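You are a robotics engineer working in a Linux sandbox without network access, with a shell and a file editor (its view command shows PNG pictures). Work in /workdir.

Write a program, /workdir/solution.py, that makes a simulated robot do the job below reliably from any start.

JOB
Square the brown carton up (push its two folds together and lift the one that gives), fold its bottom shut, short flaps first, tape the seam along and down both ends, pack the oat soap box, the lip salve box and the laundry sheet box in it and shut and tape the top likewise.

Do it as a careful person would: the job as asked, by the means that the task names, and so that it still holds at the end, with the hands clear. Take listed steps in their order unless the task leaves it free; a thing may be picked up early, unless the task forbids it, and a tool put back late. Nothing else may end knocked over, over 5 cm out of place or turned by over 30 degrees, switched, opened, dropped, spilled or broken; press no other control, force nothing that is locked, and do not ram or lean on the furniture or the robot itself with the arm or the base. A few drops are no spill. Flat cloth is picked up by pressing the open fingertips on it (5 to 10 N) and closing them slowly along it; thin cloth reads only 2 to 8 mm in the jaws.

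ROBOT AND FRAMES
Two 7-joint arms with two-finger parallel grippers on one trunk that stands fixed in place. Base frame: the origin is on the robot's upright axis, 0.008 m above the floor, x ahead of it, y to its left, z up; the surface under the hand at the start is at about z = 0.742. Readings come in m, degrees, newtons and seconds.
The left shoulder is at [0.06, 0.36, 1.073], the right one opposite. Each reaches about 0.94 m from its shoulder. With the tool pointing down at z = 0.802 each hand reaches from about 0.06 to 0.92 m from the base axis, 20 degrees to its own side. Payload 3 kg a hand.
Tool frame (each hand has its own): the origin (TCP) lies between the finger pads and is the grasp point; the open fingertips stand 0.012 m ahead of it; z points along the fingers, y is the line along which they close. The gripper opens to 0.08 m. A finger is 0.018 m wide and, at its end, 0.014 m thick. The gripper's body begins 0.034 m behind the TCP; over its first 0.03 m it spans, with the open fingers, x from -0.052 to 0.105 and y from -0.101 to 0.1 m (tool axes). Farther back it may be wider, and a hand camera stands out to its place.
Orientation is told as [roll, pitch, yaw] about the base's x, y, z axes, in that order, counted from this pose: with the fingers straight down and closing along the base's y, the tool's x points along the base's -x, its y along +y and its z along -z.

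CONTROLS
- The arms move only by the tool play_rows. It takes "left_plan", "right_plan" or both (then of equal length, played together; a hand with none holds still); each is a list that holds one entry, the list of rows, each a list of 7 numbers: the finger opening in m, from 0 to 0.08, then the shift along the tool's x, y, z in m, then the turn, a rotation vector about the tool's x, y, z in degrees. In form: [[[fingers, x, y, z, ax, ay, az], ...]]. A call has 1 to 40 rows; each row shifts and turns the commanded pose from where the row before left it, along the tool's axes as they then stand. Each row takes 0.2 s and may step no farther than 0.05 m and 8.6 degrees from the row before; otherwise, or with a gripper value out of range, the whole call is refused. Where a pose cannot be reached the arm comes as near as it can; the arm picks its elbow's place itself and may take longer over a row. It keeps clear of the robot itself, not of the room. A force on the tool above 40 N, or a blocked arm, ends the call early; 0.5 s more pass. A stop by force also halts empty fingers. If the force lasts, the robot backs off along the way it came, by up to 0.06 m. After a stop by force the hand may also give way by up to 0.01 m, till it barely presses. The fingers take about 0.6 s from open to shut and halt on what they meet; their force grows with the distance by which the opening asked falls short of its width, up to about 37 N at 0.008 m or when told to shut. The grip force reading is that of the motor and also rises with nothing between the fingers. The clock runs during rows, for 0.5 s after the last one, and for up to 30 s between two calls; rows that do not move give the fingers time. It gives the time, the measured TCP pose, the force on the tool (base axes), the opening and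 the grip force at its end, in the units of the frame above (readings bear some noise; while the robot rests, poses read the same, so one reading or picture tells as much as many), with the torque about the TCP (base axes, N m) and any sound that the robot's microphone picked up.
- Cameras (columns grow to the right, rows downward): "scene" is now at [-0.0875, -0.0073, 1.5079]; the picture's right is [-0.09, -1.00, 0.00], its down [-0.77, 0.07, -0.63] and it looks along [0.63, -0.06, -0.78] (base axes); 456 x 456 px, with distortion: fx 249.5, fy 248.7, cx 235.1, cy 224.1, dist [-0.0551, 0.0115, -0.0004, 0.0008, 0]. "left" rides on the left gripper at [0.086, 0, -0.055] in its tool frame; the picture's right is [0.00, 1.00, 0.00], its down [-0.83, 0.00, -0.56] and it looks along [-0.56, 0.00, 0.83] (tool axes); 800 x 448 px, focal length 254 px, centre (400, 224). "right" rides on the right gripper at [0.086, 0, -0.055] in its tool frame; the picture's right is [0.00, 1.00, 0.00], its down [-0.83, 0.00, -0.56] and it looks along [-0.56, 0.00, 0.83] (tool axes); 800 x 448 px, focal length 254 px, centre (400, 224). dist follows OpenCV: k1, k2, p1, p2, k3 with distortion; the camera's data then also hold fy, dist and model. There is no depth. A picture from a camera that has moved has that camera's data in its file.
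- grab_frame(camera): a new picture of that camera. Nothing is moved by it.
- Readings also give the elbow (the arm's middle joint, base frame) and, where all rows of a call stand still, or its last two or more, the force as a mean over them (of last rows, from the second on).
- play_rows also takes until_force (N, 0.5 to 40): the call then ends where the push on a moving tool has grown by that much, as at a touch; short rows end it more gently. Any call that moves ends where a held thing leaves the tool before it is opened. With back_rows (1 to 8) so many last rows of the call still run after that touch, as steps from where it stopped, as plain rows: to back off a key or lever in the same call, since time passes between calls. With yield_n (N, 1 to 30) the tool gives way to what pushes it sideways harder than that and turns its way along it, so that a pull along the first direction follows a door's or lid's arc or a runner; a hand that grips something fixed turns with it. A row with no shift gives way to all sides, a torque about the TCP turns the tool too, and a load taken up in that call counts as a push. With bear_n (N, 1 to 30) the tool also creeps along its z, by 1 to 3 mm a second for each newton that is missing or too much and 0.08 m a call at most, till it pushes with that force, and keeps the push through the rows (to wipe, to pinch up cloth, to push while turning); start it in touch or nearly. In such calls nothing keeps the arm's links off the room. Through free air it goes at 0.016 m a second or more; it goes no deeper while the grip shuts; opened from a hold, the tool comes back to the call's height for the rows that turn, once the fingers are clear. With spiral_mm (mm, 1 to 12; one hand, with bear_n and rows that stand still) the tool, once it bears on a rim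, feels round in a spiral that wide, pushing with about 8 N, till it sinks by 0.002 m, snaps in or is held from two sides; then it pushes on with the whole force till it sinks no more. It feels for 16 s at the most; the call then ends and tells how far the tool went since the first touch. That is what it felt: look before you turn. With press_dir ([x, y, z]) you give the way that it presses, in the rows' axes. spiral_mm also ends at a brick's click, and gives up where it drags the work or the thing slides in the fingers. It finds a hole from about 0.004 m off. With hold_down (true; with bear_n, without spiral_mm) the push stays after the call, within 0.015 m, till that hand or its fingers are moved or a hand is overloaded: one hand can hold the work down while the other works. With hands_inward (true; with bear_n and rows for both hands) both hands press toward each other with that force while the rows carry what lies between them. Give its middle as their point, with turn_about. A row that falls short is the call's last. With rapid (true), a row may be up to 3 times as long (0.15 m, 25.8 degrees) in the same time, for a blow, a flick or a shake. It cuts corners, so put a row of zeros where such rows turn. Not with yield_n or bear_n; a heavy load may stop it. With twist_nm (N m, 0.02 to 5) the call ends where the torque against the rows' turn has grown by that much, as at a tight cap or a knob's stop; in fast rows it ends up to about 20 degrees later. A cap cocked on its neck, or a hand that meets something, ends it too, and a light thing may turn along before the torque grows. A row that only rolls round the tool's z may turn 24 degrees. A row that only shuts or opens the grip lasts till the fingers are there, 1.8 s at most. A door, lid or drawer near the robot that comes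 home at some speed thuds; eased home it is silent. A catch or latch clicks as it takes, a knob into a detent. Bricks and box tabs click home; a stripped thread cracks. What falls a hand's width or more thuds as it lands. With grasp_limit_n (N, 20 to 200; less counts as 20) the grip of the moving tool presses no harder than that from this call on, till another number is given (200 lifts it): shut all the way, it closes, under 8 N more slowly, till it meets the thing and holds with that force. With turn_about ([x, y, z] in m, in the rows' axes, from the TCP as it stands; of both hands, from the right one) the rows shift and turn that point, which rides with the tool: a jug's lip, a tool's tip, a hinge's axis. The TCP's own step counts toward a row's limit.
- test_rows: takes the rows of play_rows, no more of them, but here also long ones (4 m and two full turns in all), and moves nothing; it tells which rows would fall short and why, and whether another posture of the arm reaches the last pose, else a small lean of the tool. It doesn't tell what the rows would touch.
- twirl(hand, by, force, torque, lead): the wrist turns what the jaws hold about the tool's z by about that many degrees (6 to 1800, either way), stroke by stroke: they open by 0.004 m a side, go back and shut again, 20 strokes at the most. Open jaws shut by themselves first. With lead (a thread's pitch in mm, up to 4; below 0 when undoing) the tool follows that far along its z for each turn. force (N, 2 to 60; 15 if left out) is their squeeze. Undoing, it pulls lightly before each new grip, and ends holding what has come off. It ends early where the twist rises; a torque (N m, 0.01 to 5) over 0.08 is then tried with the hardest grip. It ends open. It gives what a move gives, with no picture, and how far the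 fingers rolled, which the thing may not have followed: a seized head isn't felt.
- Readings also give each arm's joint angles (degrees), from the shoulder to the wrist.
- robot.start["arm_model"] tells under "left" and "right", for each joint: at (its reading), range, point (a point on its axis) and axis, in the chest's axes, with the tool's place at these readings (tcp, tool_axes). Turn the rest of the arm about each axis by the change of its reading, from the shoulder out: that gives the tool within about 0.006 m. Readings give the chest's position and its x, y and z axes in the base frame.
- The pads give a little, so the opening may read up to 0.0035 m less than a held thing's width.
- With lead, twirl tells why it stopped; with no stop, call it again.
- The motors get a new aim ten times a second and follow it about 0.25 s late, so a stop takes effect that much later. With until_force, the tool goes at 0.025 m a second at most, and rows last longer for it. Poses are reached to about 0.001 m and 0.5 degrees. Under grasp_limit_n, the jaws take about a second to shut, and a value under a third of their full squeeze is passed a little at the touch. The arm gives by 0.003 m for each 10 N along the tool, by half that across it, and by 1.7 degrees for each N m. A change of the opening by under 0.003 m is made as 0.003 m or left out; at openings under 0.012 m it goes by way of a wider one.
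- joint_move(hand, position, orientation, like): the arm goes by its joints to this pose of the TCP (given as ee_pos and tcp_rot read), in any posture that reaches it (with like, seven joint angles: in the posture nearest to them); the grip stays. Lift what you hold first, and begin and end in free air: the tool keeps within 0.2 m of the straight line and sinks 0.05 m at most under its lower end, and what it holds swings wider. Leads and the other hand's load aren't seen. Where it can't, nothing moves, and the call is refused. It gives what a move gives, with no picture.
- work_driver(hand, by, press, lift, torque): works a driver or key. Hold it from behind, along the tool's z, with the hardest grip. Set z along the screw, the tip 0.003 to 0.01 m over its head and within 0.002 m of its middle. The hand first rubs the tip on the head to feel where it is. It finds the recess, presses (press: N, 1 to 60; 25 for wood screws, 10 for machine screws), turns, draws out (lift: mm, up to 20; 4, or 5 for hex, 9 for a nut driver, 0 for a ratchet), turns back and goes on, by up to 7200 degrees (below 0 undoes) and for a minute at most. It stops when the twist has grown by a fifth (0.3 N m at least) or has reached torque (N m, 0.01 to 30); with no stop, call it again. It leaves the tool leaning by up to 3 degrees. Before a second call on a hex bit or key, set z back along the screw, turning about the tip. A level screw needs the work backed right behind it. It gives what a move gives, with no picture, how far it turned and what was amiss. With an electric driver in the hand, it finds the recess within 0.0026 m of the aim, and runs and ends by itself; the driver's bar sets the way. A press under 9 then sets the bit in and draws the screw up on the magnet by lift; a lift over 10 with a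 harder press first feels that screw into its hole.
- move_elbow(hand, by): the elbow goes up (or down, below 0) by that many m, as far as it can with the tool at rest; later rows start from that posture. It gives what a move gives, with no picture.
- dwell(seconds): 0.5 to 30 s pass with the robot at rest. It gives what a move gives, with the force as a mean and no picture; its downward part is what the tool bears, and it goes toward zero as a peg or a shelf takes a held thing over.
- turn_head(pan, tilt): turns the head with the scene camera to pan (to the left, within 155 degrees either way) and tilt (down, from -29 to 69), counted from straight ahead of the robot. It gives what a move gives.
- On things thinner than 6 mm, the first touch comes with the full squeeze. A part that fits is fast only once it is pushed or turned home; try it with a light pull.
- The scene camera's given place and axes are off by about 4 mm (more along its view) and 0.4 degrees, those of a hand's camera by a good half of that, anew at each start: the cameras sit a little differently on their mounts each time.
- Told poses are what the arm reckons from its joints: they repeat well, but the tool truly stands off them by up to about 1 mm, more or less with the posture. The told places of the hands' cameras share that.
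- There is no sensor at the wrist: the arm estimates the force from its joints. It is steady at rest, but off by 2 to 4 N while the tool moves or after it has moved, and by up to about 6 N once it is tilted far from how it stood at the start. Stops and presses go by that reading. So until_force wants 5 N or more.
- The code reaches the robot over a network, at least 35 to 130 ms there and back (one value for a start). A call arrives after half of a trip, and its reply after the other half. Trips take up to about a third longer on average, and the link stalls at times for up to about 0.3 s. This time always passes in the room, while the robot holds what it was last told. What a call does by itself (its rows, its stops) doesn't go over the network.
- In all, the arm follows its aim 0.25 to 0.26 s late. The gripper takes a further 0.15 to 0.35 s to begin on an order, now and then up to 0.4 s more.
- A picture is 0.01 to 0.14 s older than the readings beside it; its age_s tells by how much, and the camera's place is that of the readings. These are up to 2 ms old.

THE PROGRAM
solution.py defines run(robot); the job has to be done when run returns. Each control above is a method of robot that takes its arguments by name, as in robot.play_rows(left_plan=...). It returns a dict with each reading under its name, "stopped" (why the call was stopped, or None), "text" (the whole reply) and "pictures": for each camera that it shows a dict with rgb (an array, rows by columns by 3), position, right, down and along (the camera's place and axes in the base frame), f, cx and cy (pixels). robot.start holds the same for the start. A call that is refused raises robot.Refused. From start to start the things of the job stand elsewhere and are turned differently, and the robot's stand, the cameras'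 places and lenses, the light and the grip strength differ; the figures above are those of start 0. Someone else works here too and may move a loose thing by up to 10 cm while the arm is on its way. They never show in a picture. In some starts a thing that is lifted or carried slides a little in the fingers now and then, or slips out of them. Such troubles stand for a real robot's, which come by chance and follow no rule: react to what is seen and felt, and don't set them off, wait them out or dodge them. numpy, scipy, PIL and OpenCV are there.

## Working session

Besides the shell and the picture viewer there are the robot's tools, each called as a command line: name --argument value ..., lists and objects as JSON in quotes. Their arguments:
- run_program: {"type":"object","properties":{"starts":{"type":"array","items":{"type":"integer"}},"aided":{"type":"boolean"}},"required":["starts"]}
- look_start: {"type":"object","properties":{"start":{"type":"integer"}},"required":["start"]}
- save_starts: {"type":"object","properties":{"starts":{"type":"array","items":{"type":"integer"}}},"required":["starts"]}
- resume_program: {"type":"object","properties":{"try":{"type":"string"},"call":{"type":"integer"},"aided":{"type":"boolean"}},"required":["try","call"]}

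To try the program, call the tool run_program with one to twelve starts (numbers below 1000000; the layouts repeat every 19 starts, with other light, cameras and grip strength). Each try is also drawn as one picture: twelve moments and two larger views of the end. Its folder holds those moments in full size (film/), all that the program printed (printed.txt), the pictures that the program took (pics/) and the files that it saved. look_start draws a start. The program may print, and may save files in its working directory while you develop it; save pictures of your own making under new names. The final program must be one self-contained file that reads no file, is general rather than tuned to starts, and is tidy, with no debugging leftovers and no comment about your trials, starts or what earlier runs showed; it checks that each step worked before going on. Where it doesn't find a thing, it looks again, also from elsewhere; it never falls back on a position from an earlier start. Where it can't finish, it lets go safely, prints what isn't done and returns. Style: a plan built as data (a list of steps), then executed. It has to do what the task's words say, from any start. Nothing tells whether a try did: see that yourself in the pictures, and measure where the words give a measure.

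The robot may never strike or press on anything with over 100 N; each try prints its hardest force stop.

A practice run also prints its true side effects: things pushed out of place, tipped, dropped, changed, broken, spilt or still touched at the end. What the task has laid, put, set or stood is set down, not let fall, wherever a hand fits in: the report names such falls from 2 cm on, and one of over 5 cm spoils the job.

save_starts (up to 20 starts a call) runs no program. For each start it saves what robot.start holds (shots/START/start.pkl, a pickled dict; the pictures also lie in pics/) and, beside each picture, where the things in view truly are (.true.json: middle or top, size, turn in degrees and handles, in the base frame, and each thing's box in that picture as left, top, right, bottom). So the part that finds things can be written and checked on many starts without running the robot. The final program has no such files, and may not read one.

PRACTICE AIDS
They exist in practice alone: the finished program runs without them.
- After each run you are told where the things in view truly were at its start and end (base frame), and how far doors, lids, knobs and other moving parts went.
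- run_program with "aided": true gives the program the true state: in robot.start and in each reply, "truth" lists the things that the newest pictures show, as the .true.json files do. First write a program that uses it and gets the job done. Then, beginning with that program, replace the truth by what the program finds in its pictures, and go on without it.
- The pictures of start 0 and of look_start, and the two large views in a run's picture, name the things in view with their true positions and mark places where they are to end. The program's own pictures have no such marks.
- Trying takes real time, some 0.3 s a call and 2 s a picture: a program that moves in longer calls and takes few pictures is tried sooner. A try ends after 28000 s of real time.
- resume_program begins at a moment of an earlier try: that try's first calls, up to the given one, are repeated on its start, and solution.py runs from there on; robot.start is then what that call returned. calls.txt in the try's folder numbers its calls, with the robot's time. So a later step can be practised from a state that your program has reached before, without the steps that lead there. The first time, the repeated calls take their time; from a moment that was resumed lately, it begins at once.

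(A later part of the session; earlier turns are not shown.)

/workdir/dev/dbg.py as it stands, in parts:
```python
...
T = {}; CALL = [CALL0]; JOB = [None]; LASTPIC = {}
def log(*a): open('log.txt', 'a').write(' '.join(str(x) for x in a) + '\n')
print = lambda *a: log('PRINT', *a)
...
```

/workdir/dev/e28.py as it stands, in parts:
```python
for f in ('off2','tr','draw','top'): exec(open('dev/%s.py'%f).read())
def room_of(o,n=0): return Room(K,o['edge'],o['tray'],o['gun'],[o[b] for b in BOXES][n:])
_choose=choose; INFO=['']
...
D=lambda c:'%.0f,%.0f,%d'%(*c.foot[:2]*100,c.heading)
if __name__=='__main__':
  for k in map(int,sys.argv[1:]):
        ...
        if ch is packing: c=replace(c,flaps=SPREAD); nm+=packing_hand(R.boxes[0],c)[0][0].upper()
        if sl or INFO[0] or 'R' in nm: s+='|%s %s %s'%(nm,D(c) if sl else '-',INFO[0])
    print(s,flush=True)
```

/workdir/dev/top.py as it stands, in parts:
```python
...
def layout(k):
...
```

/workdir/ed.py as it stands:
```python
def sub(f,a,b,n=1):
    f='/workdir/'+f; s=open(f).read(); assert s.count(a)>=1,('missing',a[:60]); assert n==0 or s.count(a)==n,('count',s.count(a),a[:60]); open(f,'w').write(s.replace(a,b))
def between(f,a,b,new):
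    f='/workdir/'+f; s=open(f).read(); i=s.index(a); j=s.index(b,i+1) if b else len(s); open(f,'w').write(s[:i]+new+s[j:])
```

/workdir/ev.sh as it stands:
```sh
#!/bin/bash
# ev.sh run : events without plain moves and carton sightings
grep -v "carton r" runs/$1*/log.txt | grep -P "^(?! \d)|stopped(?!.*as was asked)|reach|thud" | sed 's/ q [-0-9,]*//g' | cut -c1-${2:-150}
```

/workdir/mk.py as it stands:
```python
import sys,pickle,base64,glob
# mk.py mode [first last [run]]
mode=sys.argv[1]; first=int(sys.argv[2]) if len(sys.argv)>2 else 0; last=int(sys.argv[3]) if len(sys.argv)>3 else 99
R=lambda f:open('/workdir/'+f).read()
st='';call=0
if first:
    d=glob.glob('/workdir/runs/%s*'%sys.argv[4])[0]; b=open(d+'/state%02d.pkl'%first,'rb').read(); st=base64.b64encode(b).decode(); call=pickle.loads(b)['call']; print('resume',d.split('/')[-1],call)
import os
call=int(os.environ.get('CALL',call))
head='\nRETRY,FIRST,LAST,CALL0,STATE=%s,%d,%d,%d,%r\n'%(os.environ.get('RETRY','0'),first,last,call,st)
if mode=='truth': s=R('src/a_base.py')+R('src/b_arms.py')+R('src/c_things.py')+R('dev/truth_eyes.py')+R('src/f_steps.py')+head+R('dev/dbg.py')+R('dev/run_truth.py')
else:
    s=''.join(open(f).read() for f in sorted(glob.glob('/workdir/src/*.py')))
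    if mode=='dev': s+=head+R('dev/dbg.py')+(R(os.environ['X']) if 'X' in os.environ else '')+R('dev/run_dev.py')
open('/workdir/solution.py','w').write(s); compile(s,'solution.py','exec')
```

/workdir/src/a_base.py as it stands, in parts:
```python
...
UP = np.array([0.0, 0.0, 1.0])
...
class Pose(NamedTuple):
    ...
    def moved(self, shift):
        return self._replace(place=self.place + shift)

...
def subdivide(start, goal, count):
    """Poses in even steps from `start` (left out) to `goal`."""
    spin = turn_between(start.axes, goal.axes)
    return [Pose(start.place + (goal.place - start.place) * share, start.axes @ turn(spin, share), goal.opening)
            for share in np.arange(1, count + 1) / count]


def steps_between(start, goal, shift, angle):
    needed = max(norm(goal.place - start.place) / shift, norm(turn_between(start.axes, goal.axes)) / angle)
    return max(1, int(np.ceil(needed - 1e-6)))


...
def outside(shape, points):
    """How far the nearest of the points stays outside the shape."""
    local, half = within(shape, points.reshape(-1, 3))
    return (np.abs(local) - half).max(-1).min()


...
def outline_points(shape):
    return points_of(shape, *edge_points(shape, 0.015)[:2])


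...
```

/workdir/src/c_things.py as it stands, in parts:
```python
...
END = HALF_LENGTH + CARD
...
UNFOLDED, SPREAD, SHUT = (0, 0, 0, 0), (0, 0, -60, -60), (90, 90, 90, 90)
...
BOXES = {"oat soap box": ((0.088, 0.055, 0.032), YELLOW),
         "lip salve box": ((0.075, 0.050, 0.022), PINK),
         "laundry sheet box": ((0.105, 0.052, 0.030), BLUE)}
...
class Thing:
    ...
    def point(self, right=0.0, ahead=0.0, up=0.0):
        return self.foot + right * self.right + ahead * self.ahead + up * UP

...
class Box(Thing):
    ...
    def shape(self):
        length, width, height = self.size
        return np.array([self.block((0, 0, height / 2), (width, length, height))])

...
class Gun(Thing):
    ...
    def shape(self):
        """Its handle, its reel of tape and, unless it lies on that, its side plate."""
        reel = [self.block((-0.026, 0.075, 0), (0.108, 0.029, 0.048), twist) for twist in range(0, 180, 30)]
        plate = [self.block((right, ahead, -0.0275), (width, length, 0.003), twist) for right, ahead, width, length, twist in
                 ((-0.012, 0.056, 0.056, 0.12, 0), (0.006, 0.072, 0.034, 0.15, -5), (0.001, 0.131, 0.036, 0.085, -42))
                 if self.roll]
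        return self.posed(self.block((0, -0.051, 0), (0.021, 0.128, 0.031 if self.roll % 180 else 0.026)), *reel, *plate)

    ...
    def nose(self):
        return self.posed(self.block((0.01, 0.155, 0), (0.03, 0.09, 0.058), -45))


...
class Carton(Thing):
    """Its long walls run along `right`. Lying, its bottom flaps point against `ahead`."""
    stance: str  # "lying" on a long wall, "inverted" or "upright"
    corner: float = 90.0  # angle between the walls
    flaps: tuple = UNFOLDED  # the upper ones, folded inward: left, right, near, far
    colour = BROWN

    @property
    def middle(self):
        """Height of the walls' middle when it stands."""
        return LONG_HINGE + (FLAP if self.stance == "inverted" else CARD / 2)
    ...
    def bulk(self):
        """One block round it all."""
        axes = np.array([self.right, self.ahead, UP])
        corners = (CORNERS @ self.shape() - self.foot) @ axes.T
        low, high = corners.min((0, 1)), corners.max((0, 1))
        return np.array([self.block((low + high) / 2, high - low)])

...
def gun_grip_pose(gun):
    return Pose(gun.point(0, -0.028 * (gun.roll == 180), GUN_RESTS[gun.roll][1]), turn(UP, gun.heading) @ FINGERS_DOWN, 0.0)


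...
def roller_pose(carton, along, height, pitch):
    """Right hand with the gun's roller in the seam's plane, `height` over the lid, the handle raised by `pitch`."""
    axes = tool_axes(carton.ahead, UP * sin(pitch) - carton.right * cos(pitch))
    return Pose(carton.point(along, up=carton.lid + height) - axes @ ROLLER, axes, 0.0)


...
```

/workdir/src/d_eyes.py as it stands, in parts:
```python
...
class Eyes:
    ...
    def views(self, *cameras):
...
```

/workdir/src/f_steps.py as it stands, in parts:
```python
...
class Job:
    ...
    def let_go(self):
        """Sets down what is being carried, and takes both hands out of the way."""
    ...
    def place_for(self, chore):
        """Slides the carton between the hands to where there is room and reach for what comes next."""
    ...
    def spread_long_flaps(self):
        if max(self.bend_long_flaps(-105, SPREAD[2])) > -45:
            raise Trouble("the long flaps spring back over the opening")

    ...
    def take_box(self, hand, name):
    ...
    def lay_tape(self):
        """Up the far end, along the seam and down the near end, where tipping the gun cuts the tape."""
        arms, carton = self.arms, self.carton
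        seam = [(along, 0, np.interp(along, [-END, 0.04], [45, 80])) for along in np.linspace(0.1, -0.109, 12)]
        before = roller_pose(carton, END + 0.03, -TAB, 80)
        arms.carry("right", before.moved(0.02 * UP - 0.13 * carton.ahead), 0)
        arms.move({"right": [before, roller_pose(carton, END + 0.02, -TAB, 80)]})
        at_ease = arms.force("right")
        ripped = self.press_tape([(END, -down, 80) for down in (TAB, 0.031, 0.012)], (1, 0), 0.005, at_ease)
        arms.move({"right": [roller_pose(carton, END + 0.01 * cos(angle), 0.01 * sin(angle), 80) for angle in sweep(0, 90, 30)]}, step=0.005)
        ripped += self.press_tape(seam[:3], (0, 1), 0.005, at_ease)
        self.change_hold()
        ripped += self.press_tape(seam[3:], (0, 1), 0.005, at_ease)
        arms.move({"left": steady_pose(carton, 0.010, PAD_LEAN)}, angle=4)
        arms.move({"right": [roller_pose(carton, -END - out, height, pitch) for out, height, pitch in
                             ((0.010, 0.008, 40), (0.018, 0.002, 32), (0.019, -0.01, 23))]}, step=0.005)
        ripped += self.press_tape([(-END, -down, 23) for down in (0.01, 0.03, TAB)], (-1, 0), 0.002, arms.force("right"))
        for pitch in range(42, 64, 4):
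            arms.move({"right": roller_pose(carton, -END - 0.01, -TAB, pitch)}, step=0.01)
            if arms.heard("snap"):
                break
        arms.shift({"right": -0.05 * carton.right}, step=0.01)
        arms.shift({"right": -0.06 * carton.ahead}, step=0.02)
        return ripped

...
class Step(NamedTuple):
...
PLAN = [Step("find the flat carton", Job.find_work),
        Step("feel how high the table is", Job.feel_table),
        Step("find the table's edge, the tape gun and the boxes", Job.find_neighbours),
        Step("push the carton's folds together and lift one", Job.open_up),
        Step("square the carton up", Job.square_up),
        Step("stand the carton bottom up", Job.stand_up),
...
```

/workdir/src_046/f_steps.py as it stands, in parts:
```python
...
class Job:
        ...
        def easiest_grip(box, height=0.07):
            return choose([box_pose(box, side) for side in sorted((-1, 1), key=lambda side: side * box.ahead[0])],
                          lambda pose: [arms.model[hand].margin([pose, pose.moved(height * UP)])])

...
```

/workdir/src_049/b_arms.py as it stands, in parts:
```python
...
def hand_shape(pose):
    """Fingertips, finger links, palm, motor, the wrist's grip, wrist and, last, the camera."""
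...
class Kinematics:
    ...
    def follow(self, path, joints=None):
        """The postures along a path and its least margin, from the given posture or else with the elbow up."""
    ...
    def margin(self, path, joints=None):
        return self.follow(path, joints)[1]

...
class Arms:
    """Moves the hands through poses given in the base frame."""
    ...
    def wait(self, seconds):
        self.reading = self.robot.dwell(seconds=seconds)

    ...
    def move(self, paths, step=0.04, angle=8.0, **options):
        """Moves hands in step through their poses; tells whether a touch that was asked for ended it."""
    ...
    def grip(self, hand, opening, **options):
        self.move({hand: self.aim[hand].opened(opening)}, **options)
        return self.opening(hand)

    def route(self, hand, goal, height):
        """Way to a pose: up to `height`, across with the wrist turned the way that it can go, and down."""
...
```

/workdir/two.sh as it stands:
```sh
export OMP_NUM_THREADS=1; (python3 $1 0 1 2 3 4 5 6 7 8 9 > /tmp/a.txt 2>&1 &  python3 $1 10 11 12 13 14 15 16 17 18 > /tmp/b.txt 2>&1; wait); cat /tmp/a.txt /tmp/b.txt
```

```bash
cd /workdir && python3 - <<'E'
from ed import *
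sub('dev/e28.py',"o['gun'],[o[b]","o['gun'],*[o[b]")
sub('dev/e28.py',"        if sl or INFO[0]","""        if ch is taping: INFO[0]+=gunway(o,c)
        if sl or INFO[0]""")
sub('dev/e28.py',"if __name__","""def gunway(o,c):
    g=o['gun']; grip=gun_grip_pose(g); A=Arms.__new__(Arms); A.model=K; A.aim={'right':grip.moved(0.1*UP)}; q=np.degrees(K['right'].follow([A.aim['right']])[0][0]); A.reading={'right_joint angles':q}
    before=roller_pose(c,END+0.03,-0.051,80); T=[A.aim['right']]
    for p in A.route('right',before.moved(0.02*UP-0.13*c.ahead),0)+[before]: T+=subdivide(T[-1],p,2)
    P=(outline_points(np.vstack([g.shape(),g.nose()]))-grip.place)@grip.axes
    W=[np.vstack([p.place+P@p.axes.T,outline_points(hand_shape(p))]) for p in T]
    return ' [z%d c%d m%d]'%(1000*(min(w[:,2].min() for w in W)-o['zt']),1000*min(outside(replace(c,flaps=SHUT).bulk(),w) for w in W),K['right'].margin(T,q))
if __name__""")
E
bash two.sh dev/e28.py | sed 's/ *|/|/g'
```

```text
 0 drag [ 0. -2.] 0|spot 61,-13,70|tape 62,-9,110  8s [z88 c10 m-13]|roll 62,-17,70|p1L - m10#2|p2R - m10#2|p3R 61,-21,80|s 61,-21,70|tape 63,-21,100  4s [z36 c10 m8]
 1 drag [-1. -5.] 0|spot 62,-13,70|tape 66,2,90  11s [z92 c10 m18]|roll 66,-6,80|s 65,-10,60|tape 65,-10,100  [z36 c10 m6]
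 2 drag [-3.  5.] 0|spot 57,-19,70|tape 56,-15,110 m8#10 5s [z91 c10 m19]|roll - m13#1|p1R - m10#2|p2R 59,-27,100|p3R -|s 57,-30,60|l - m12#2|tape 51,-20,120 m10#6 5s [z36 c10 m19]
 3 drag [-2. -1.] 0|spot 65,-13,60|tape 68,-5,70  [z99 c10 m33]|roll 66,-9,110|p1L 68,-13,80|s 66,-16,70|tape 69,-9,70  [z36 c10 m30]
 4 drag -|spot 62,-13,70|tape 65,3,80  8s [z98 c10 m28]|roll 62,-13,80|s 62,-13,60|tape 65,3,80  6s [z36 c10 m28]
 5 drag [-3. -2.] 12|spot 59,-13,70|tape 60,-9,110 m13#10 10s [z81 c10 m4]|roll - m12#1|s 60,-9,60|l - m12#4|tape 52,-2,120 m12#11 9s [z33 c10 m16]
 6 drag [-3.  4.] -12|spot 62,-13,70|tape 65,3,90  20s [z99 c10 m21]|roll 64,-5,80|p1L - m12#10|p2L - m12#10|p3L - m12#10|s 63,-9,60|l - m12#4|tape 60,-9,110  6s [z36 c10 m5]
 7 drag [-6.  1.] -12|spot 62,-13,70|tape 64,-21,100 m12#9 6s [z93 c10 m5]|roll 64,-21,110|p1R 65,-25,110|p2R - m14#1|p3L 62,-17,120|s 62,-17,70|tape 65,-14,100  4s [z36 c10 m2]
 8 drag [-5. -1.] 0|spot 63,-13,70|tape 67,-2,80  6s [z96 c10 m26]|roll 65,-14,80|s - m11#4|tape 65,-14,100  [z36 c10 m1]
 9 drag [-6.  6.] -24|spot 60,-13,70|tape 60,-25,100 m7#9 [z99 c10 m15]|roll - m11#1|p1R 60,-25,90|p2R -|p3L 60,-21,120|s 60,-21,70|tape 61,-25,100  5s [z36 c10 m12]
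10 drag -|spot 66,-13,60|tape 68,-5,70  [z99 c10 m32]|roll 66,-13,70|tape 68,-5,70  [z36 c10 m31]
11 drag [-7. -6.] 0|spot 68,-13,70 m10#9 11s|s 67,-16,60 m10#0 4s|l 67,-16,70 m12#8 4s|tape 66,-12,100 m13#10 3s [z89 c10 m-3]|roll 68,-20,110|p1R -|p2L 67,-12,80|s 67,-16,70 m14#0 5s|tape 68,-9,90  3s [z36 c10 m16]
12 drag [-0.  0.] 12|spot 61,-13,70|tape 64,3,80  8s [z99 c10 m30]|p1L - m10#2|p2L - m10#2|p3L 64,-1,90|s 64,-1,60|tape 64,3,80  [z36 c10 m29]
13 drag [-6. -1.] 12|spot 64,-16,60|tape - m5#7 [z99 c10 m46]|roll 63,-24,110|p1R - m7#1|p2R -|p3R -|s 63,-24,70|tape 61,-23,100  7s [z36 c10 m13]
14 drag [-6. -4.] 0|spot 62,-13,70|tape 65,3,80  8s [z95 c10 m29]|roll 62,-9,70|p1L 62,-9,90|s 62,-9,70|tape 65,-1,80  [z36 c10 m30]
15 drag -|spot 66,-19,70 m11#10 11s|s - m11#4|tape 66,-15,100 m13#10 7s [z88 c10 m-12]|roll 68,-27,100|p1R -|p2R -|p3L 66,-15,70  3s|tape 65,-11,100  [z36 c10 m1]
16 drag [-6. -4.] 0 m2#6 5s|spot 60,-25,70 m4#1|s - m14#4|tape 60,-33,90 m7#9 6s [z97 c10 m20]|roll 60,-33,110|p1R 55,-37,80 m9#7 6s|p2R 55,-37,90|p3R -|s 58,-30,70|tape 58,-30,100 m13#9 4s [z36 c10 m16]
17 drag [-2. -1.] -24|spot 59,-13,70|tape 59,-13,110 m9#9 8s [z95 c10 m8]|p1L - m10#2|p2R 64,-24,100|p3R -|s 61,-24,60|l - m14#4|tape 56,-20,110  10s [z36 c10 m16]
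18 drag [-7.  2.] -24|spot 60,-13,70|tape 59,-9,110 m11#10 7s [z85 c10 m11]|roll 63,-21,80|p1R -|p2R -|p3R -|s 61,-28,70|l - m12#2|tape 57,-28,100 m12#14 7s [z36 c10 m20]
```

```bash
cd /workdir && cat /tmp/a.txt /tmp/b.txt > dev/places.txt; cat > dev/e46.py <<'E'
__name__='x'; exec(open('dev/e28.py').read()); import re
C=[]
for l in open('dev/places.txt'):
    k=int(l.split()[0]); o=layout(k)
    for m,st in zip(re.findall(r'tape (\S+)',l),('inverted','upright')):
        if m!='-': x,y,h=map(float,m.split(',')); C.append((k,o,Carton(np.array([x/100,y/100,o['zt']]),h,st,90,SHUT)))
def way(o,c,up,side,back,height):
    g=o['gun']; grip=gun_grip_pose(g); A=Arms.__new__(Arms); A.model=K; A.aim={'right':grip.moved(0.1*UP)}; q=np.degrees(K['right'].follow([A.aim['right']])[0][0]); A.reading={'right_joint angles':q}
    before=roller_pose(c,END+0.03,-0.051,80); T=[A.aim['right']]
    for p in A.route('right',before.moved(up*UP-side*c.ahead-back*c.right),height and o['zt']+c.lid+height)+([] if height>0.2 else [before.moved(0.06*UP),before]): T+=subdivide(T[-1],p,3)
    P=(outline_points(np.vstack([g.shape(),g.nose()]))-grip.place)@grip.axes
    W=[np.vstack([p.place+P@p.axes.T,outline_points(hand_shape(p))]) for p in T]
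    return 1000*min(outside(c.bulk(),w) for w in W),K['right'].margin(T[::3],q)
for v in ((0,0,0,0.21),(0.09,0.04,0.02,0),(0.09,0.04,0.02,0.08)):
    R=np.array([way(o,c,*v) for k,o,c in C]); print(v,np.sort(R[:,0])[:5].round(),np.sort(R[:,1])[:7].round())
E
OMP_NUM_THREADS=1 python3 dev/e46.py
```

```text
(0, 0, 0, 0.21) [-1. -1. -1. -1. -1.] [12. 14. 15. 16. 16. 16. 16.]
(0.09, 0.04, 0.02, 0) [-2.  5.  6.  9.  9.] [10. 13. 15. 15. 16. 16. 16.]
(0.09, 0.04, 0.02, 0.08) [ 6.  8.  9. 10. 10.] [13. 13. 15. 16. 16. 16. 16.]
```

```bash
cd /workdir && python3 - <<'E'
from ed import *
sub('src/f_steps.py','''before.moved(0.02 * UP - 0.13 * carton.ahead), 0)
        arms.move({"right": [before, roller''','''before.moved(0.09 * UP - 0.04 * carton.ahead - 0.02 * carton.right), self.table + carton.lid)
        arms.move({"right": [before.moved(0.06 * UP), before, roller''')
E
cat > dev/x6.py <<'E'
def _x(self):
    arms = self.arms; self.place_for(packing); self.spread_long_flaps()
    for name in BOXES:
        for share in (0.15, 0.3, 0.45, 0.6):
            try:
                box = self.take_box('left', name); carton = self.carton
            except Trouble as e: log('TROUBLE', e); self.let_go(); break
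            goal, _ = easiest_grip(arms.model['left'], replace(box, foot=carton.point(up=0.2), heading=carton.heading))
            track = [arms.aim['left']]
            for p in arms.route('left', goal, self.table + 0.25): track += subdivide(track[-1], p, steps_between(track[-1], p, 0.04, 8))
            arms.move({'left': track[:int(share * (len(track) - 1)) + 1]}); arms.grip('left', 0.08); arms.wait(1); arms.grip('left', 0)
            log('NOTE dropped', name, share); self.let_go(); self.eyes.views('left'); g = T[name]; log('NOTE', g['centre'], g['yaw'], g['tilt'], g['foot_top_z'])
PLAN[10] = Step('x', _x)
E
X=dev/x6.py python3 mk.py dev 10 10 049_start55
```

```text
resume 049_start55 214
```

resume_program --try "049_start55" --call 214 --aided true

```text
start 55: the program ran to its end; ended at 693 s after 166 calls; force stops 1, the hardest at 49 N; side effects: lip salve box was dropped, not set down; oat soap box was dropped, not set down; oat soap box was let fall 20 cm into its place; lip salve box was let fall 19 cm into its place; picture: runs/056_start55/film.png
truly, at the start (base frame, m): oat soap box middle [0.641, 0.201, 0.768], turned -175.0 degrees; brown carton inside top [0.514, -0.201, 0.827], turned -61.0 degrees; lip salve box middle [0.643, 0.118, 0.763], turned 176.0 degrees; laundry sheet box middle [0.645, 0.038, 0.767], turned -177.0 degrees; toiletries tray middle [0.643, 0.122, 0.753], turned -179.0 degrees; brown carton back bottom flap middle [0.547, -0.354, 0.759], turned to 0.0 degrees (shut 90.0, open 0.0); brown carton back wall middle [0.625, -0.311, 0.759], turned to 178.0 degrees (shut 90.0, open 0.0); orange t-shirt middle [0.918, 0.257, 0.784], its own corners (two of the hem, then the upper outer ends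) [[0.923, 0.177, 0.754], [0.914, 0.25, 0.754], [1.016, 0.306, 0.753], [0.841, 0.201, 0.753]], the middle of its top edge [0.94, 0.341, 0.757], 21% lying open; washing tub middle [0.927, 0.254, 0.783], turned -90.0 degrees; brown carton front bottom flap middle [0.475, -0.222, 0.75], turned to 0.0 degrees (shut 90.0, open 0.0); brown carton back top flap middle [0.703, -0.269, 0.759], turned to 0.0 degrees (shut 90.0, open 0.0); brown carton left bottom flap middle [0.462, -0.189, 0.756], turned to 0.0 degrees (shut 90.0, open 0.0); brown carton left top flap middle [0.611, -0.108, 0.756], turned to 0.0 degrees (shut 90.0, open 0.0); brown carton left wall middle [0.536, -0.149, 0.756], turned to 2.0 degrees (shut 90.0, open 0.0); brown carton front top flap middle [0.631, -0.137, 0.75], turned to 0.0 degrees (shut 90.0, open 0.0); red tape gun middle [0.642, -0.607, 0.777], turned 17.0 degrees
truly, at the end (base frame, m): brown carton middle [0.588, -0.289, 0.801], turned -142.0 degrees; oat soap box middle [0.58, -0.067, 0.795], turned -78.0 degrees; brown carton inside top [0.54, -0.229, 0.756], turned -142.0 degrees; lip salve box middle [0.603, 0.012, 0.779], turned -175.0 degrees; laundry sheet box middle [0.644, 0.055, 0.767], turned -177.0 degrees; brown carton right top flap middle [0.45, -0.3, 0.886], turned to -0.0 degrees (shut 90.0, open 0.0); brown carton front top flap middle [0.608, -0.315, 0.871], turned to -59.2 degrees (shut 90.0, open 0.0); brown carton right wall middle [0.45, -0.3, 0.801], turned to 87.9 degrees (shut 90.0, open 0.0); red tape gun middle [0.641, -0.607, 0.777], turned 17.0 degrees; brown carton right bottom flap middle [0.48, -0.275, 0.754], turned to 89.9 degrees (shut 90.0, open 0.0); brown carton back top flap middle [0.469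, -0.146, 0.871], turned to -58.9 degrees (shut 90.0, open 0.0); toiletries tray middle [0.644, 0.121, 0.753], turned -179.0 degrees; brown carton left top flap middle [0.626, -0.161, 0.886], turned to 0.1 degrees (shut 90.0, open 0.0); brown carton front bottom flap middle [0.564, -0.259, 0.75], turned to 90.1 degrees (shut 90.0, open 0.0)
truly, parts that move: brown carton back bottom flap turns from 90 (shut) to 0 (open) degrees: 0 at the start, 0 to 90.3 on the way, 90.2 at the end; brown carton back wall turns from 90 (shut) to 0 (open) degrees: 178 at the start, 92 to 178 on the way, 92.1 at the end; brown carton front bottom flap turns from 90 (shut) to 0 (open) degrees: 0 at the start, 0 to 90.2 on the way, 90.1 at the end; brown carton back top flap turns from 90 (shut) to 0 (open) degrees: 0 at the start, -101.7 to 1.3 on the way, -58.9 at the end; brown carton left bottom flap turns from 90 (shut) to 0 (open) degrees: 0 at the start, 0 to 90 on the way, 89.9 at the end; brown carton left top flap turns from 90 (shut) to 0 (open) degrees: 0 at the start, 0 to 0.1 on the way, 0.1 at the end; brown carton left wall turns from 90 (shut) to 0 (open) degrees: 2 at the start, 2 to 88 on the way, 87.9 at the end; brown carton front top flap turns from 90 (shut) to 0 (open) degrees: 0 at the start, -102.1 to 1.1 on the way, -59.2 at the end
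```

```bash
cd /workdir && ./ev.sh 056 130 | grep -v "thud$" | sed 's/SEE //; s/box r//; s/true //; s/^ *//'
```

```text
STEP 10 x call 214 t430
CHOSE [-0.04, 130.0, 0.08] m21#9 1s
244 0.16 (641,201,752) -175.0 err 2,1,1/0.5 q0.73,0.98
NOTE dropped oat soap box 0.15
NOTE [0.641, 0.201, 0.768] -175.0 0 [0.752, 0.784]
260 0.16 (641,201,752) -175.0 err 1,0,1/0.4 q0.74,0.99
NOTE dropped oat soap box 0.3
NOTE [0.63, 0.117, 0.79] 137.0 0 [0.774, 0.806]
275 0.16 (630,117,774) 137.0 err NONE 
278 0.6 (630,117,774) 137.0 err 1,-19,-21/-4.4 q0.42,0.73
281 0.16 (630,117,774) 137.0 err NONE 
284 0.6 (630,117,774) 137.0 err 6,-12,-21/0.8 q0.53,0.83
287 0.16 (630,117,774) 137.0 err NONE 
290 0.6 (630,117,774) 137.0 err 5,-13,-21/0.5 q0.52,0.85
NOTE dropped oat soap box 0.45
NOTE [0.58, -0.067, 0.795] -78.0 115 [0.748, 0.841]
307 0.16 (580,-67,748) -78.0 err NONE 
310 0.6 (580,-67,748) -78.0 err NONE 
312 0.6 (580,-67,748) -78.0 err -7,-51,5/-11.5 q0.31,0.74
TROUBLE the oat soap box lies too near the carton
319 0.16 (639,112,752) 176.0 err 1,-0,1/0.2 q0.86,0.97
323 0.16 (639,112,752) 176.0 err 1,-0,1/0.1 q0.83,0.99
NOTE dropped lip salve box 0.15
NOTE [0.639, 0.112, 0.763] 176.0 0 [0.752, 0.774]
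339 0.16 (639,112,752) 176.0 err 1,-0,1/0.1 q0.86,0.98
NOTE dropped lip salve box 0.3
NOTE [0.622, 0.039, 0.793] 143.0 0 [0.782, 0.804]
354 0.16 (622,39,782) 143.0 err 2,-13,-29/-0.6 q0.49,0.73
358 0.16 (622,39,782) 143.0 err 1,-6,-29/-1.1 q0.36,0.73
362 0.16 (622,39,782) 143.0 err 2,-7,-29/-0.7 q0.33,0.70
363 t662 | l 622,32,795 F 1,0,4 w64.9 stopped in row 12 (left hand): the force on the tool passed its limit at 49 N (the readings
TROUBLE stopped in row 12 (left hand): the force on the tool passed its limit at 49 N (the readings are from after the stop); the 
372 0.16 (647,37,752) -176.0 err 1,-0,1/-0.8 q0.28,0.80
TROUBLE the laundry sheet box is not between the fingers
STOPPED
```

```bash
cd /workdir && RETRY=1 python3 mk.py dev && OMP_NUM_THREADS=1 python3 dev/mock.py 0 13
```

```text
0 t766 END t766 
13 t763 lay_tape:r-5 put_gun_back:r-3 END t763 
```

run_program --starts '[50,52,56,54,51,53]' --aided true

```text
start 50: the program ran to its end; ended at 1923 s after 1107 calls; force stops 0; side effects: none; picture: runs/057_start50/film.png
truly, at the start (base frame, m): brown carton middle [0.686, 0.025, 0.746], turned -101.0 degrees; oat soap box middle [0.521, 0.427, 0.765], turned -168.0 degrees; brown carton inside top [0.643, 0.034, 0.823], turned -101.0 degrees; lip salve box middle [0.533, 0.344, 0.76], turned -177.0 degrees; laundry sheet box middle [0.544, 0.265, 0.764], turned -170.0 degrees; brown carton back bottom flap middle [0.57, -0.105, 0.755], turned to 0.0 degrees (shut 90.0, open 0.0); brown carton right bottom flap middle [0.567, -0.14, 0.749], turned to -0.0 degrees (shut 90.0, open 0.0); brown carton front bottom flap middle [0.599, 0.042, 0.746], turned to 0.0 degrees (shut 90.0, open 0.0); brown carton left bottom flap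 middle [0.61, 0.076, 0.753], turned to 0.0 degrees (shut 90.0, open 0.0); brown carton back wall middle [0.657, -0.122, 0.755], turned to 178.0 degrees (shut 90.0, open 0.0); brown carton left wall middle [0.693, 0.06, 0.753], turned to 2.0 degrees (shut 90.0, open 0.0); brown carton back top flap middle [0.745, -0.139, 0.755], turned to 0.0 degrees (shut 90.0, open 0.0); toiletries tray middle [0.532, 0.348, 0.75], turned -172.0 degrees; brown carton front top flap middle [0.774, 0.008, 0.746], turned to 0.0 degrees (shut 90.0, open 0.0); brown carton left top flap middle [0.776, 0.043, 0.753], turned to 0.0 degrees (shut 90.0, open 0.0)
truly, at the end (base frame, m): brown carton middle [0.616, -0.11, 0.797], turned 162.0 degrees; laundry sheet box middle [0.641, -0.039, 0.817], turned -108.0 degrees; toiletries tray middle [0.532, 0.348, 0.75], turned -172.0 degrees; brown carton right top flap middle [0.572, -0.016, 0.845], turned to 88.5 degrees (shut 90.0, open 0.0); brown carton back top flap middle [0.66, 0.007, 0.873], turned to 49.0 degrees (shut 90.0, open 0.0); brown carton right wall middle [0.536, -0.003, 0.797], turned to 91.9 degrees (shut 90.0, open 0.0)
truly, parts that move: brown carton back bottom flap turns from 90 (shut) to 0 (open) degrees: 0 at the start, -1.5 to 90.4 on the way, 90 at the end; brown carton right bottom flap turns from 90 (shut) to 0 (open) degrees: -0 at the start, -0 to 144.6 on the way, 89.7 at the end; brown carton front bottom flap turns from 90 (shut) to 0 (open) degrees: 0 at the start, -1.5 to 90.3 on the way, 90 at the end; brown carton left bottom flap turns from 90 (shut) to 0 (open) degrees: 0 at the start, 0 to 145.4 on the way, 89.7 at the end; brown carton back wall turns from 90 (shut) to 0 (open) degrees: 178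 at the start, 46.7 to 178 on the way, 88.1 at the end; brown carton left wall turns from 90 (shut) to 0 (open) degrees: 2 at the start, 2 to 133.3 on the way, 91.9 at the end; brown carton back top flap turns from 90 (shut) to 0 (open) degrees: 0 at the start, -102.2 to 90.4 on the way, 49 at the end; brown carton front top flap turns from 90 (shut) to 0 (open) degrees: 0 at the start, -102.6 to 90.3 on the way, 48.5 at the end

start 52: the program ran to its end; ended at 876 s after 459 calls; force stops 0; side effects: none; picture: runs/057_start52/film.png
truly, at the start (base frame, m): brown carton middle [0.608, -0.033, 0.743], turned -98.0 degrees; oat soap box middle [0.643, 0.22, 0.761], turned 59.0 degrees; brown carton inside top [0.563, -0.027, 0.819], turned -98.0 degrees; lip salve box middle [0.574, 0.269, 0.756], turned 50.0 degrees; laundry sheet box middle [0.509, 0.315, 0.76], turned 57.0 degrees; brown carton back wall middle [0.587, -0.181, 0.752], turned to 178.0 degrees (shut 90.0, open 0.0); toiletries tray middle [0.578, 0.266, 0.746], turned 55.0 degrees; brown carton back top flap middle [0.675, -0.194, 0.752], turned to 0.0 degrees (shut 90.0, open 0.0); brown carton left wall middle [0.612, 0.002, 0.749], turned to 2.0 degrees (shut 90.0, open 0.0); brown carton back bottom flap middle [0.499, -0.169, 0.752], turned to 0.0 degrees (shut 90.0, open 0.0); brown carton front top flap middle [0.696, -0.045, 0.743], turned to 0.0 degrees (shut 90.0, open 0.0); brown carton left top flap middle [0.697, -0.01, 0.749], turned to 0.0 degrees (shut 90.0, open 0.0); brown carton front bottom flap middle [0.52, -0.021, 0.743], turned to 0.0 degrees (shut 90.0, open 0.0); brown carton left bottom flap middle [0.528, 0.014, 0.749], turned to 0.0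 degrees (shut 90.0, open 0.0); carton leaflet middle [0.934, 0.039, 0.874], turned -85.0 degrees; red tape gun middle [0.626, -0.461, 0.77], turned -12.0 degrees
truly, at the end (base frame, m): brown carton middle [0.638, -0.155, 0.793], turned -160.0 degrees; laundry sheet box middle [0.609, -0.083, 0.813], turned -70.0 degrees; toiletries tray middle [0.578, 0.267, 0.746], turned 55.0 degrees; brown carton back top flap middle [0.591, -0.04, 0.869], turned to 48.9 degrees (shut 90.0, open 0.0); brown carton back wall middle [0.581, -0.013, 0.793], turned to 91.6 degrees (shut 90.0, open 0.0)
truly, parts that move: brown carton back wall turns from 90 (shut) to 0 (open) degrees: 178 at the start, 46.4 to 178 on the way, 91.6 at the end; brown carton back top flap turns from 90 (shut) to 0 (open) degrees: 0 at the start, -101.9 to 90.3 on the way, 48.9 at the end; brown carton left wall turns from 90 (shut) to 0 (open) degrees: 2 at the start, 2 to 133.6 on the way, 88.4 at the end; brown carton back bottom flap turns from 90 (shut) to 0 (open) degrees: 0 at the start, -1.5 to 90.3 on the way, 90 at the end; brown carton front top flap turns from 90 (shut) to 0 (open) degrees: 0 at the start, -102.1 to 90.3 on the way, 48.7 at the end; brown carton left top flap turns from 90 (shut) to 0 (open) degrees: 0 at the start, 0 to 145.1 on the way, 88.1 at the end; brown carton front bottom flap turns from 90 (shut) to 0 (open) degrees: 0 at the start, -1.4 to 90.3 on the way, 90 at the end; brown carton left bottom flap turns from 90 (shut) to 0 (open) degrees: 0 at the start, 0 to 142.7 on the way, 89.7 at the end

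start 56: the program ran to its end; ended at 599 s after 300 calls; force stops 4, the hardest at 47 N; side effects: none; picture: runs/057_start56/film.png
truly, at the start (base frame, m): brown carton middle [0.559, -0.207, 0.746], turned -59.0 degrees; oat soap box middle [0.503, 0.209, 0.764], turned -131.0 degrees; brown carton inside top [0.521, -0.23, 0.823], turned -59.0 degrees; lip salve box middle [0.562, 0.149, 0.759], turned -140.0 degrees; laundry sheet box middle [0.619, 0.093, 0.763], turned -133.0 degrees; toiletries tray middle [0.559, 0.152, 0.749], turned -135.0 degrees; brown carton left bottom flap middle [0.468, -0.221, 0.753], turned to 0.0 degrees (shut 90.0, open 0.0); brown carton front bottom flap middle [0.483, -0.253, 0.746], turned to 0.0 degrees (shut 90.0, open 0.0); brown carton back bottom flap middle [0.56, -0.382, 0.755], turned to 0.0 degrees (shut 90.0, open 0.0); brown carton left wall middle [0.541, -0.177, 0.753], turned to 2.0 degrees (shut 90.0, open 0.0); brown carton back wall middle [0.636, -0.336, 0.755], turned to 178.0 degrees (shut 90.0, open 0.0); brown carton left top flap middle [0.613, -0.133, 0.753], turned to 0.0 degrees (shut 90.0, open 0.0); brown carton front top flap middle [0.635, -0.161, 0.746], turned to 0.0 degrees (shut 90.0, open 0.0); brown carton back top flap middle [0.712, -0.29, 0.755], turned to 0.0 degrees (shut 90.0, open 0.0); red tape gun middle [0.679, -0.523, 0.773], turned -3.0 degrees
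truly, at the end (base frame, m): brown carton middle [0.57, -0.276, 0.797], turned 160.0 degrees; oat soap box middle [0.503, 0.209, 0.764], turned -131.0 degrees; lip salve box middle [0.562, 0.149, 0.759], turned -140.0 degrees; laundry sheet box middle [0.619, 0.093, 0.763], turned -133.0 degrees; brown carton front top flap middle [0.559, -0.307, 0.867], turned to -59.4 degrees (shut 90.0, open 0.0); toiletries tray middle [0.559, 0.152, 0.749], turned -135.0 degrees; brown carton right top flap middle [0.488, -0.165, 0.882], turned to -0.0 degrees (shut 90.0, open 0.0); red tape gun middle [0.679, -0.523, 0.773], turned -3.0 degrees; brown carton left top flap middle [0.699, -0.24, 0.882], turned to 0.1 degrees (shut 90.0, open 0.0)
truly, parts that move: brown carton left bottom flap turns from 90 (shut) to 0 (open) degrees: 0 at the start, 0 to 142.4 on the way, 89.9 at the end; brown carton front bottom flap turns from 90 (shut) to 0 (open) degrees: 0 at the start, 0 to 90.3 on the way, 90.2 at the end; brown carton back bottom flap turns from 90 (shut) to 0 (open) degrees: 0 at the start, -0.7 to 90.3 on the way, 90.2 at the end; brown carton left wall turns from 90 (shut) to 0 (open) degrees: 2 at the start, 2 to 134.3 on the way, 88.4 at the end; brown carton back wall turns from 90 (shut) to 0 (open) degrees: 178 at the start, 45.7 to 178 on the way, 91.6 at the end; brown carton left top flap turns from 90 (shut) to 0 (open) degrees: 0 at the start, 0 to 0.1 on the way, 0.1 at the end; brown carton front top flap turns from 90 (shut) to 0 (open) degrees: 0 at the start, -102.4 to 1.3 on the way, -59.4 at the end; brown carton back top flap turns from 90 (shut) to 0 (open) degrees: 0 at the start, -101.3 to 1.2 on the way, -58.7 at the end

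start 54: the program ran to its end; ended at 1021 s after 473 calls; force stops 0; side effects: none; picture: runs/057_start54/film.png
truly, at the start (base frame, m): brown carton middle [0.672, -0.286, 0.756], turned -100.0 degrees; oat soap box middle [0.649, -0.081, 0.774], turned 14.0 degrees; brown carton inside top [0.628, -0.278, 0.832], turned -100.0 degrees; lip salve box middle [0.634, 0.002, 0.769], turned 5.0 degrees; laundry sheet box middle [0.621, 0.08, 0.773], turned 12.0 degrees; brown carton back bottom flap middle [0.559, -0.418, 0.765], turned to 0.0 degrees (shut 90.0, open 0.0); brown carton front bottom flap middle [0.585, -0.271, 0.756], turned to 0.0 degrees (shut 90.0, open 0.0); brown carton left bottom flap middle [0.594, -0.237, 0.762], turned to 0.0 degrees (shut 90.0, open 0.0); brown carton back wall middle [0.647, -0.433, 0.765], turned to 178.0 degrees (shut 90.0, open 0.0); toiletries tray middle [0.635, -0.002, 0.759], turned 10.0 degrees; brown carton left wall middle [0.678, -0.251, 0.762], turned to 2.0 degrees (shut 90.0, open 0.0); brown carton back top flap middle [0.734, -0.448, 0.765], turned to 0.0 degrees (shut 90.0, open 0.0); brown carton front top flap middle [0.76, -0.3, 0.756], turned to 0.0 degrees (shut 90.0, open 0.0); brown carton left top flap middle [0.762, -0.265, 0.762], turned to 0.0 degrees (shut 90.0, open 0.0)
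truly, at the end (base frame, m): brown carton middle [0.581, -0.368, 0.806], turned -170.0 degrees; brown carton right top flap middle [0.493, -0.304, 0.853], turned to 90.0 degrees (shut 90.0, open 0.0); brown carton front top flap middle [0.575, -0.33, 0.857], turned to 90.3 degrees (shut 90.0, open 0.0); brown carton right wall middle [0.455, -0.312, 0.806], turned to 88.2 degrees (shut 90.0, open 0.0); brown carton back top flap middle [0.557, -0.255, 0.857], turned to 90.3 degrees (shut 90.0, open 0.0); brown carton left top flap middle [0.638, -0.281, 0.853], turned to 90.0 degrees (shut 90.0, open 0.0); brown carton back wall middle [0.55, -0.217, 0.806], turned to 91.8 degrees (shut 90.0, open 0.0); brown carton left wall middle [0.676, -0.273, 0.806], turned to 88.2 degrees (shut 90.0, open 0.0)
truly, parts that move: brown carton back bottom flap turns from 90 (shut) to 0 (open) degrees: 0 at the start, -1.5 to 90.3 on the way, 90 at the end; brown carton front bottom flap turns from 90 (shut) to 0 (open) degrees: 0 at the start, -1.4 to 90.3 on the way, 90 at the end; brown carton left bottom flap turns from 90 (shut) to 0 (open) degrees: 0 at the start, 0 to 143.2 on the way, 89.7 at the end; brown carton back wall turns from 90 (shut) to 0 (open) degrees: 178 at the start, 46.3 to 178 on the way, 91.8 at the end; brown carton left wall turns from 90 (shut) to 0 (open) degrees: 2 at the start, 2 to 133.7 on the way, 88.2 at the end; brown carton back top flap turns from 90 (shut) to 0 (open) degrees: 0 at the start, -101.8 to 90.3 on the way, 90.3 at the end; brown carton front top flap turns from 90 (shut) to 0 (open) degrees: 0 at the start, -102.1 to 90.3 on the way, 90.3 at the end; brown carton left top flap turns from 90 (shut) to 0 (open) degrees: 0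 at the start, 0 to 145.8 on the way, 90 at the end

start 51: the program ran to its end; ended at 977 s after 472 calls; force stops 0; side effects: none; picture: runs/057_start51/film.png
truly, at the start (base frame, m): brown carton middle [0.707, -0.277, 0.753], turned -109.0 degrees; oat soap box middle [0.794, -0.029, 0.771], turned 61.0 degrees; brown carton inside top [0.665, -0.262, 0.83], turned -109.0 degrees; lip salve box middle [0.723, 0.016, 0.766], turned 52.0 degrees; laundry sheet box middle [0.656, 0.059, 0.77], turned 59.0 degrees; brown carton back bottom flap middle [0.575, -0.39, 0.762], turned to 0.0 degrees (shut 90.0, open 0.0); brown carton front bottom flap middle [0.623, -0.248, 0.753], turned to 0.0 degrees (shut 90.0, open 0.0); brown carton left bottom flap middle [0.638, -0.216, 0.759], turned to 0.0 degrees (shut 90.0, open 0.0); brown carton right bottom flap middle [0.568, -0.425, 0.755], turned to -0.0 degrees (shut 90.0, open 0.0); toiletries tray middle [0.727, 0.014, 0.756], turned 57.0 degrees; brown carton back wall middle [0.659, -0.419, 0.762], turned to 178.0 degrees (shut 90.0, open 0.0); brown carton left wall middle [0.719, -0.243, 0.759], turned to 2.0 degrees (shut 90.0, open 0.0); brown carton back top flap middle [0.744, -0.447, 0.762], turned to 0.0 degrees (shut 90.0, open 0.0); brown carton front top flap middle [0.792, -0.305, 0.753], turned to 0.0 degrees (shut 90.0, open 0.0); brown carton left top flap middle [0.799, -0.27, 0.759], turned to 0.0 degrees (shut 90.0, open 0.0)
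truly, at the end (base frame, m): brown carton middle [0.616, -0.33, 0.803], turned -170.0 degrees; brown carton right top flap middle [0.528, -0.266, 0.85], turned to 90.0 degrees (shut 90.0, open 0.0); brown carton front top flap middle [0.61, -0.292, 0.854], turned to 90.3 degrees (shut 90.0, open 0.0); brown carton right wall middle [0.491, -0.274, 0.803], turned to 88.1 degrees (shut 90.0, open 0.0); brown carton back top flap middle [0.592, -0.217, 0.854], turned to 90.3 degrees (shut 90.0, open 0.0); brown carton left top flap middle [0.674, -0.243, 0.85], turned to 90.0 degrees (shut 90.0, open 0.0); red tape gun middle [0.638, -0.672, 0.78], turned -14.0 degrees
truly, parts that move: brown carton back bottom flap turns from 90 (shut) to 0 (open) degrees: 0 at the start, -1.5 to 90.3 on the way, 90 at the end; brown carton front bottom flap turns from 90 (shut) to 0 (open) degrees: 0 at the start, -1.3 to 90.3 on the way, 90 at the end; brown carton left bottom flap turns from 90 (shut) to 0 (open) degrees: 0 at the start, 0 to 144.9 on the way, 89.7 at the end; brown carton right bottom flap turns from 90 (shut) to 0 (open) degrees: -0 at the start, -0 to 144.1 on the way, 89.7 at the end; brown carton back wall turns from 90 (shut) to 0 (open) degrees: 178 at the start, 46.5 to 178 on the way, 91.9 at the end; brown carton left wall turns from 90 (shut) to 0 (open) degrees: 2 at the start, 2 to 133.5 on the way, 88.1 at the end; brown carton back top flap turns from 90 (shut) to 0 (open) degrees: 0 at the start, -101.4 to 90.3 on the way, 90.3 at the end; brown carton front top flap turns from 90 (shut) to 0 (open) degrees: 0 at the start, -102 to 90.3 on the way, 90.3 at the end

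start 53: the program ran to its end; ended at 929 s after 466 calls; force stops 1, the hardest at 48 N; side effects: none; picture: runs/057_start53/film.png
truly, at the start (base frame, m): brown carton middle [0.691, -0.191, 0.76], turned -99.0 degrees; oat soap box middle [0.608, 0.09, 0.778], turned -75.0 degrees; brown carton inside top [0.647, -0.184, 0.836], turned -99.0 degrees; lip salve box middle [0.69, 0.106, 0.773], turned -84.0 degrees; laundry sheet box middle [0.769, 0.12, 0.777], turned -77.0 degrees; toiletries tray middle [0.686, 0.105, 0.763], turned -79.0 degrees; brown carton back bottom flap middle [0.581, -0.325, 0.769], turned to 0.0 degrees (shut 90.0, open 0.0); brown carton back wall middle [0.669, -0.339, 0.769], turned to 178.0 degrees (shut 90.0, open 0.0); brown carton front bottom flap middle [0.604, -0.177, 0.76], turned to 0.0 degrees (shut 90.0, open 0.0); brown carton left bottom flap middle [0.613, -0.143, 0.766], turned to 0.0 degrees (shut 90.0, open 0.0); brown carton back top flap middle [0.756, -0.352, 0.769], turned to 0.0 degrees (shut 90.0, open 0.0); brown carton left wall middle [0.697, -0.156, 0.766], turned to 2.0 degrees (shut 90.0, open 0.0); brown carton front top flap middle [0.779, -0.204, 0.76], turned to 0.0 degrees (shut 90.0, open 0.0); brown carton left top flap middle [0.781, -0.169, 0.766], turned to 0.0 degrees (shut 90.0, open 0.0)
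truly, at the end (base frame, m): brown carton middle [0.697, -0.341, 0.81], turned -170.0 degrees; oat soap box middle [0.679, -0.263, 0.778], turned -80.0 degrees; lip salve box middle [0.684, 0.144, 0.773], turned -85.0 degrees; laundry sheet box middle [0.763, 0.158, 0.777], turned -78.0 degrees; brown carton right top flap middle [0.571, -0.285, 0.895], turned to 0.0 degrees (shut 90.0, open 0.0); brown carton front top flap middle [0.696, -0.337, 0.899], turned to 6.2 degrees (shut 90.0, open 0.0); brown carton right wall middle [0.57, -0.285, 0.81], turned to 87.8 degrees (shut 90.0, open 0.0); brown carton back top flap middle [0.665, -0.195, 0.899], turned to 6.1 degrees (shut 90.0, open 0.0); toiletries tray middle [0.68, 0.144, 0.763], turned -80.0 degrees
truly, parts that move: brown carton back bottom flap turns from 90 (shut) to 0 (open) degrees: 0 at the start, -1.5 to 90.3 on the way, 90.1 at the end; brown carton back wall turns from 90 (shut) to 0 (open) degrees: 178 at the start, 46.4 to 178 on the way, 92.2 at the end; brown carton front bottom flap turns from 90 (shut) to 0 (open) degrees: 0 at the start, -1.5 to 90.3 on the way, 90.1 at the end; brown carton left bottom flap turns from 90 (shut) to 0 (open) degrees: 0 at the start, 0 to 143.5 on the way, 89.8 at the end; brown carton back top flap turns from 90 (shut) to 0 (open) degrees: 0 at the start, -102.6 to 25.1 on the way, 6.1 at the end; brown carton left wall turns from 90 (shut) to 0 (open) degrees: 2 at the start, 2 to 133.6 on the way, 87.8 at the end; brown carton front top flap turns from 90 (shut) to 0 (open) degrees: 0 at the start, -103.7 to 26.6 on the way, 6.2 at the end; brown carton left top flap turns from 90 (shut) to 0 (open) degrees: 0 at the start, 0 to 0.1 on the way, 0.1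 at the end
```

```bash
cd /workdir && python3 sm.py 057
```

```text
== 057_start50 NOTE pressed 0,0,0 | NOTE pressed 0,0,0 | NOTE pressed 0,0,0,0,0,0,0,0,0 | TROUBLE 8 #228 tape the tape does not hold all along | NOTE pressed 1,1,0 | s8#316 F2 stopped in row 6 (right hand): the held thing left the tool; the commanded  | TROUBLE 8 #316 tape put_gun_back lay_gun_down stopped in row 6 (right hand): the held thing left the tool; the commanded pose is n | NOTE pressed 0,0,0 | NOTE pressed 0,0,0 | NOTE pressed 0,0,1,1,1,1,1,1,1 | TROUBLE 8 #426 tape the tape does not hold all along | NOTE taped 0.00 | s10 chose m10#2 0s | s11 chose m10#2 0s | END t1923
== 057_start51 s0#5 carton 5,-1,-5/0.1 c0 f0,0,0,0 | s1#10 carton0 5,-1,-5/0.1 c0 f0,0,0,0 | s8 chose m9#9 3s | s8 chose m10#6 15s | s9#196 carton0 NONE | NOTE taped 0.08 | s10 chose m6#1 1s | s10#250 box NONE | TROUBLE 10 #250 pack the oat soap box is not in the carton | s10 chose m8#1 1s | s10#263 box 3,5,0/-0.1 | s12#292 carton0 NONE | s12#292 carton NONE | TROUBLE 12 #292 pack lay_in the carton has been moved | END t977
== 057_start52 NOTE pressed 1,0,1 | NOTE pressed 1,0,1 | NOTE taped 0.00 | NOTE refused 336 joint_move right it found no way there; nothing moved | s15#415 F2 stopped in row 10 (right hand): the held thing left the tool; the commanded | TROUBLE 15 #415 tape lay_tape carry stopped in row 10 (right hand): the held thing left the tool; the commanded pose is now the me | s15#433 gun NONE | s15 chose m-31#1 3s | s15 chose m-31#1 3s | PRINT Not done: tape | END t876
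== 057_start53 NOTE pressed 1,1,0 | TROUBLE 8 #180 tape the tape does not hold all along | s8 chose m14#6 16s | NOTE taped 0.00 | s10#328 box NONE | TROUBLE 10 #328 pack the oat soap box is not in the carton | s10#341 box NONE | s10#344 box NONE | s10#347 box NONE | s10#349 box NONE | s10#351 box NONE | TROUBLE 10 #353 pack take_box hover the oat soap box lies too near the carton | s10 chose m-15#0 1s | s10 chose m-15#0 1s | END t929
== 057_start54 s3 chose m2#6 10s | s3 chose m2#2 4s | s8 chose m6#9 3s | NOTE taped 0.08 | s10#230 carton0 NONE | s10#230 carton NONE | TROUBLE 10 #230 pack lay_in the carton has been moved | s10#247 box NONE | s10#255 carton0 NONE | s10#255 carton NONE | TROUBLE 10 #255 pack lay_in the carton has been moved | s10#272 box NONE | s10#280 carton -1,0,1/0.2 c-1 f0,-0,-3,74 | s10#282 F2 the right forearm leant on something, up to 27 N | END t1021
== 057_start56 s8 chose m10#9 8s | NOTE taped 0.00 | NOTE refused 246 joint_move right it found no way there; nothing moved | s10#247 F2 right short: row 18 (row 18: the arm would meet the other arm; short by 0.0 | TROUBLE 10 #247 pack take_box hover travel travel swing carry stopped in row 19 (right hand): the force on the tool passed its lim | NOTE refused 260 joint_move right it found no way there; nothing moved | s10#261 F2 right short: row 29 (row 29: the arm would meet the other arm; short by 0.0 | TROUBLE 10 #261 pack take_box hover travel travel swing carry stopped in row 30 (right hand): the force on the tool passed its lim | NOTE refused 274 joint_move right it found no way there; nothing moved | s10#275 F2 right short: row 29 (row 29: the arm would meet the other arm; short by 0.0 | TROUBLE 10 #275 pack take_box hover travel travel swing carry stopped in row 30 (right hand): the force on the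 tool passed its lim | NOTE refused 288 joint_move right it found no way there; nothing moved | s10#289 F2 right short: row 29 (row 29: the arm would meet the other arm; short by 0.0 | TROUBLE 10 #289 pack take_box hover travel travel swing carry stopped in row 30 (right hand): the force on the tool passed its lim | END t599
```

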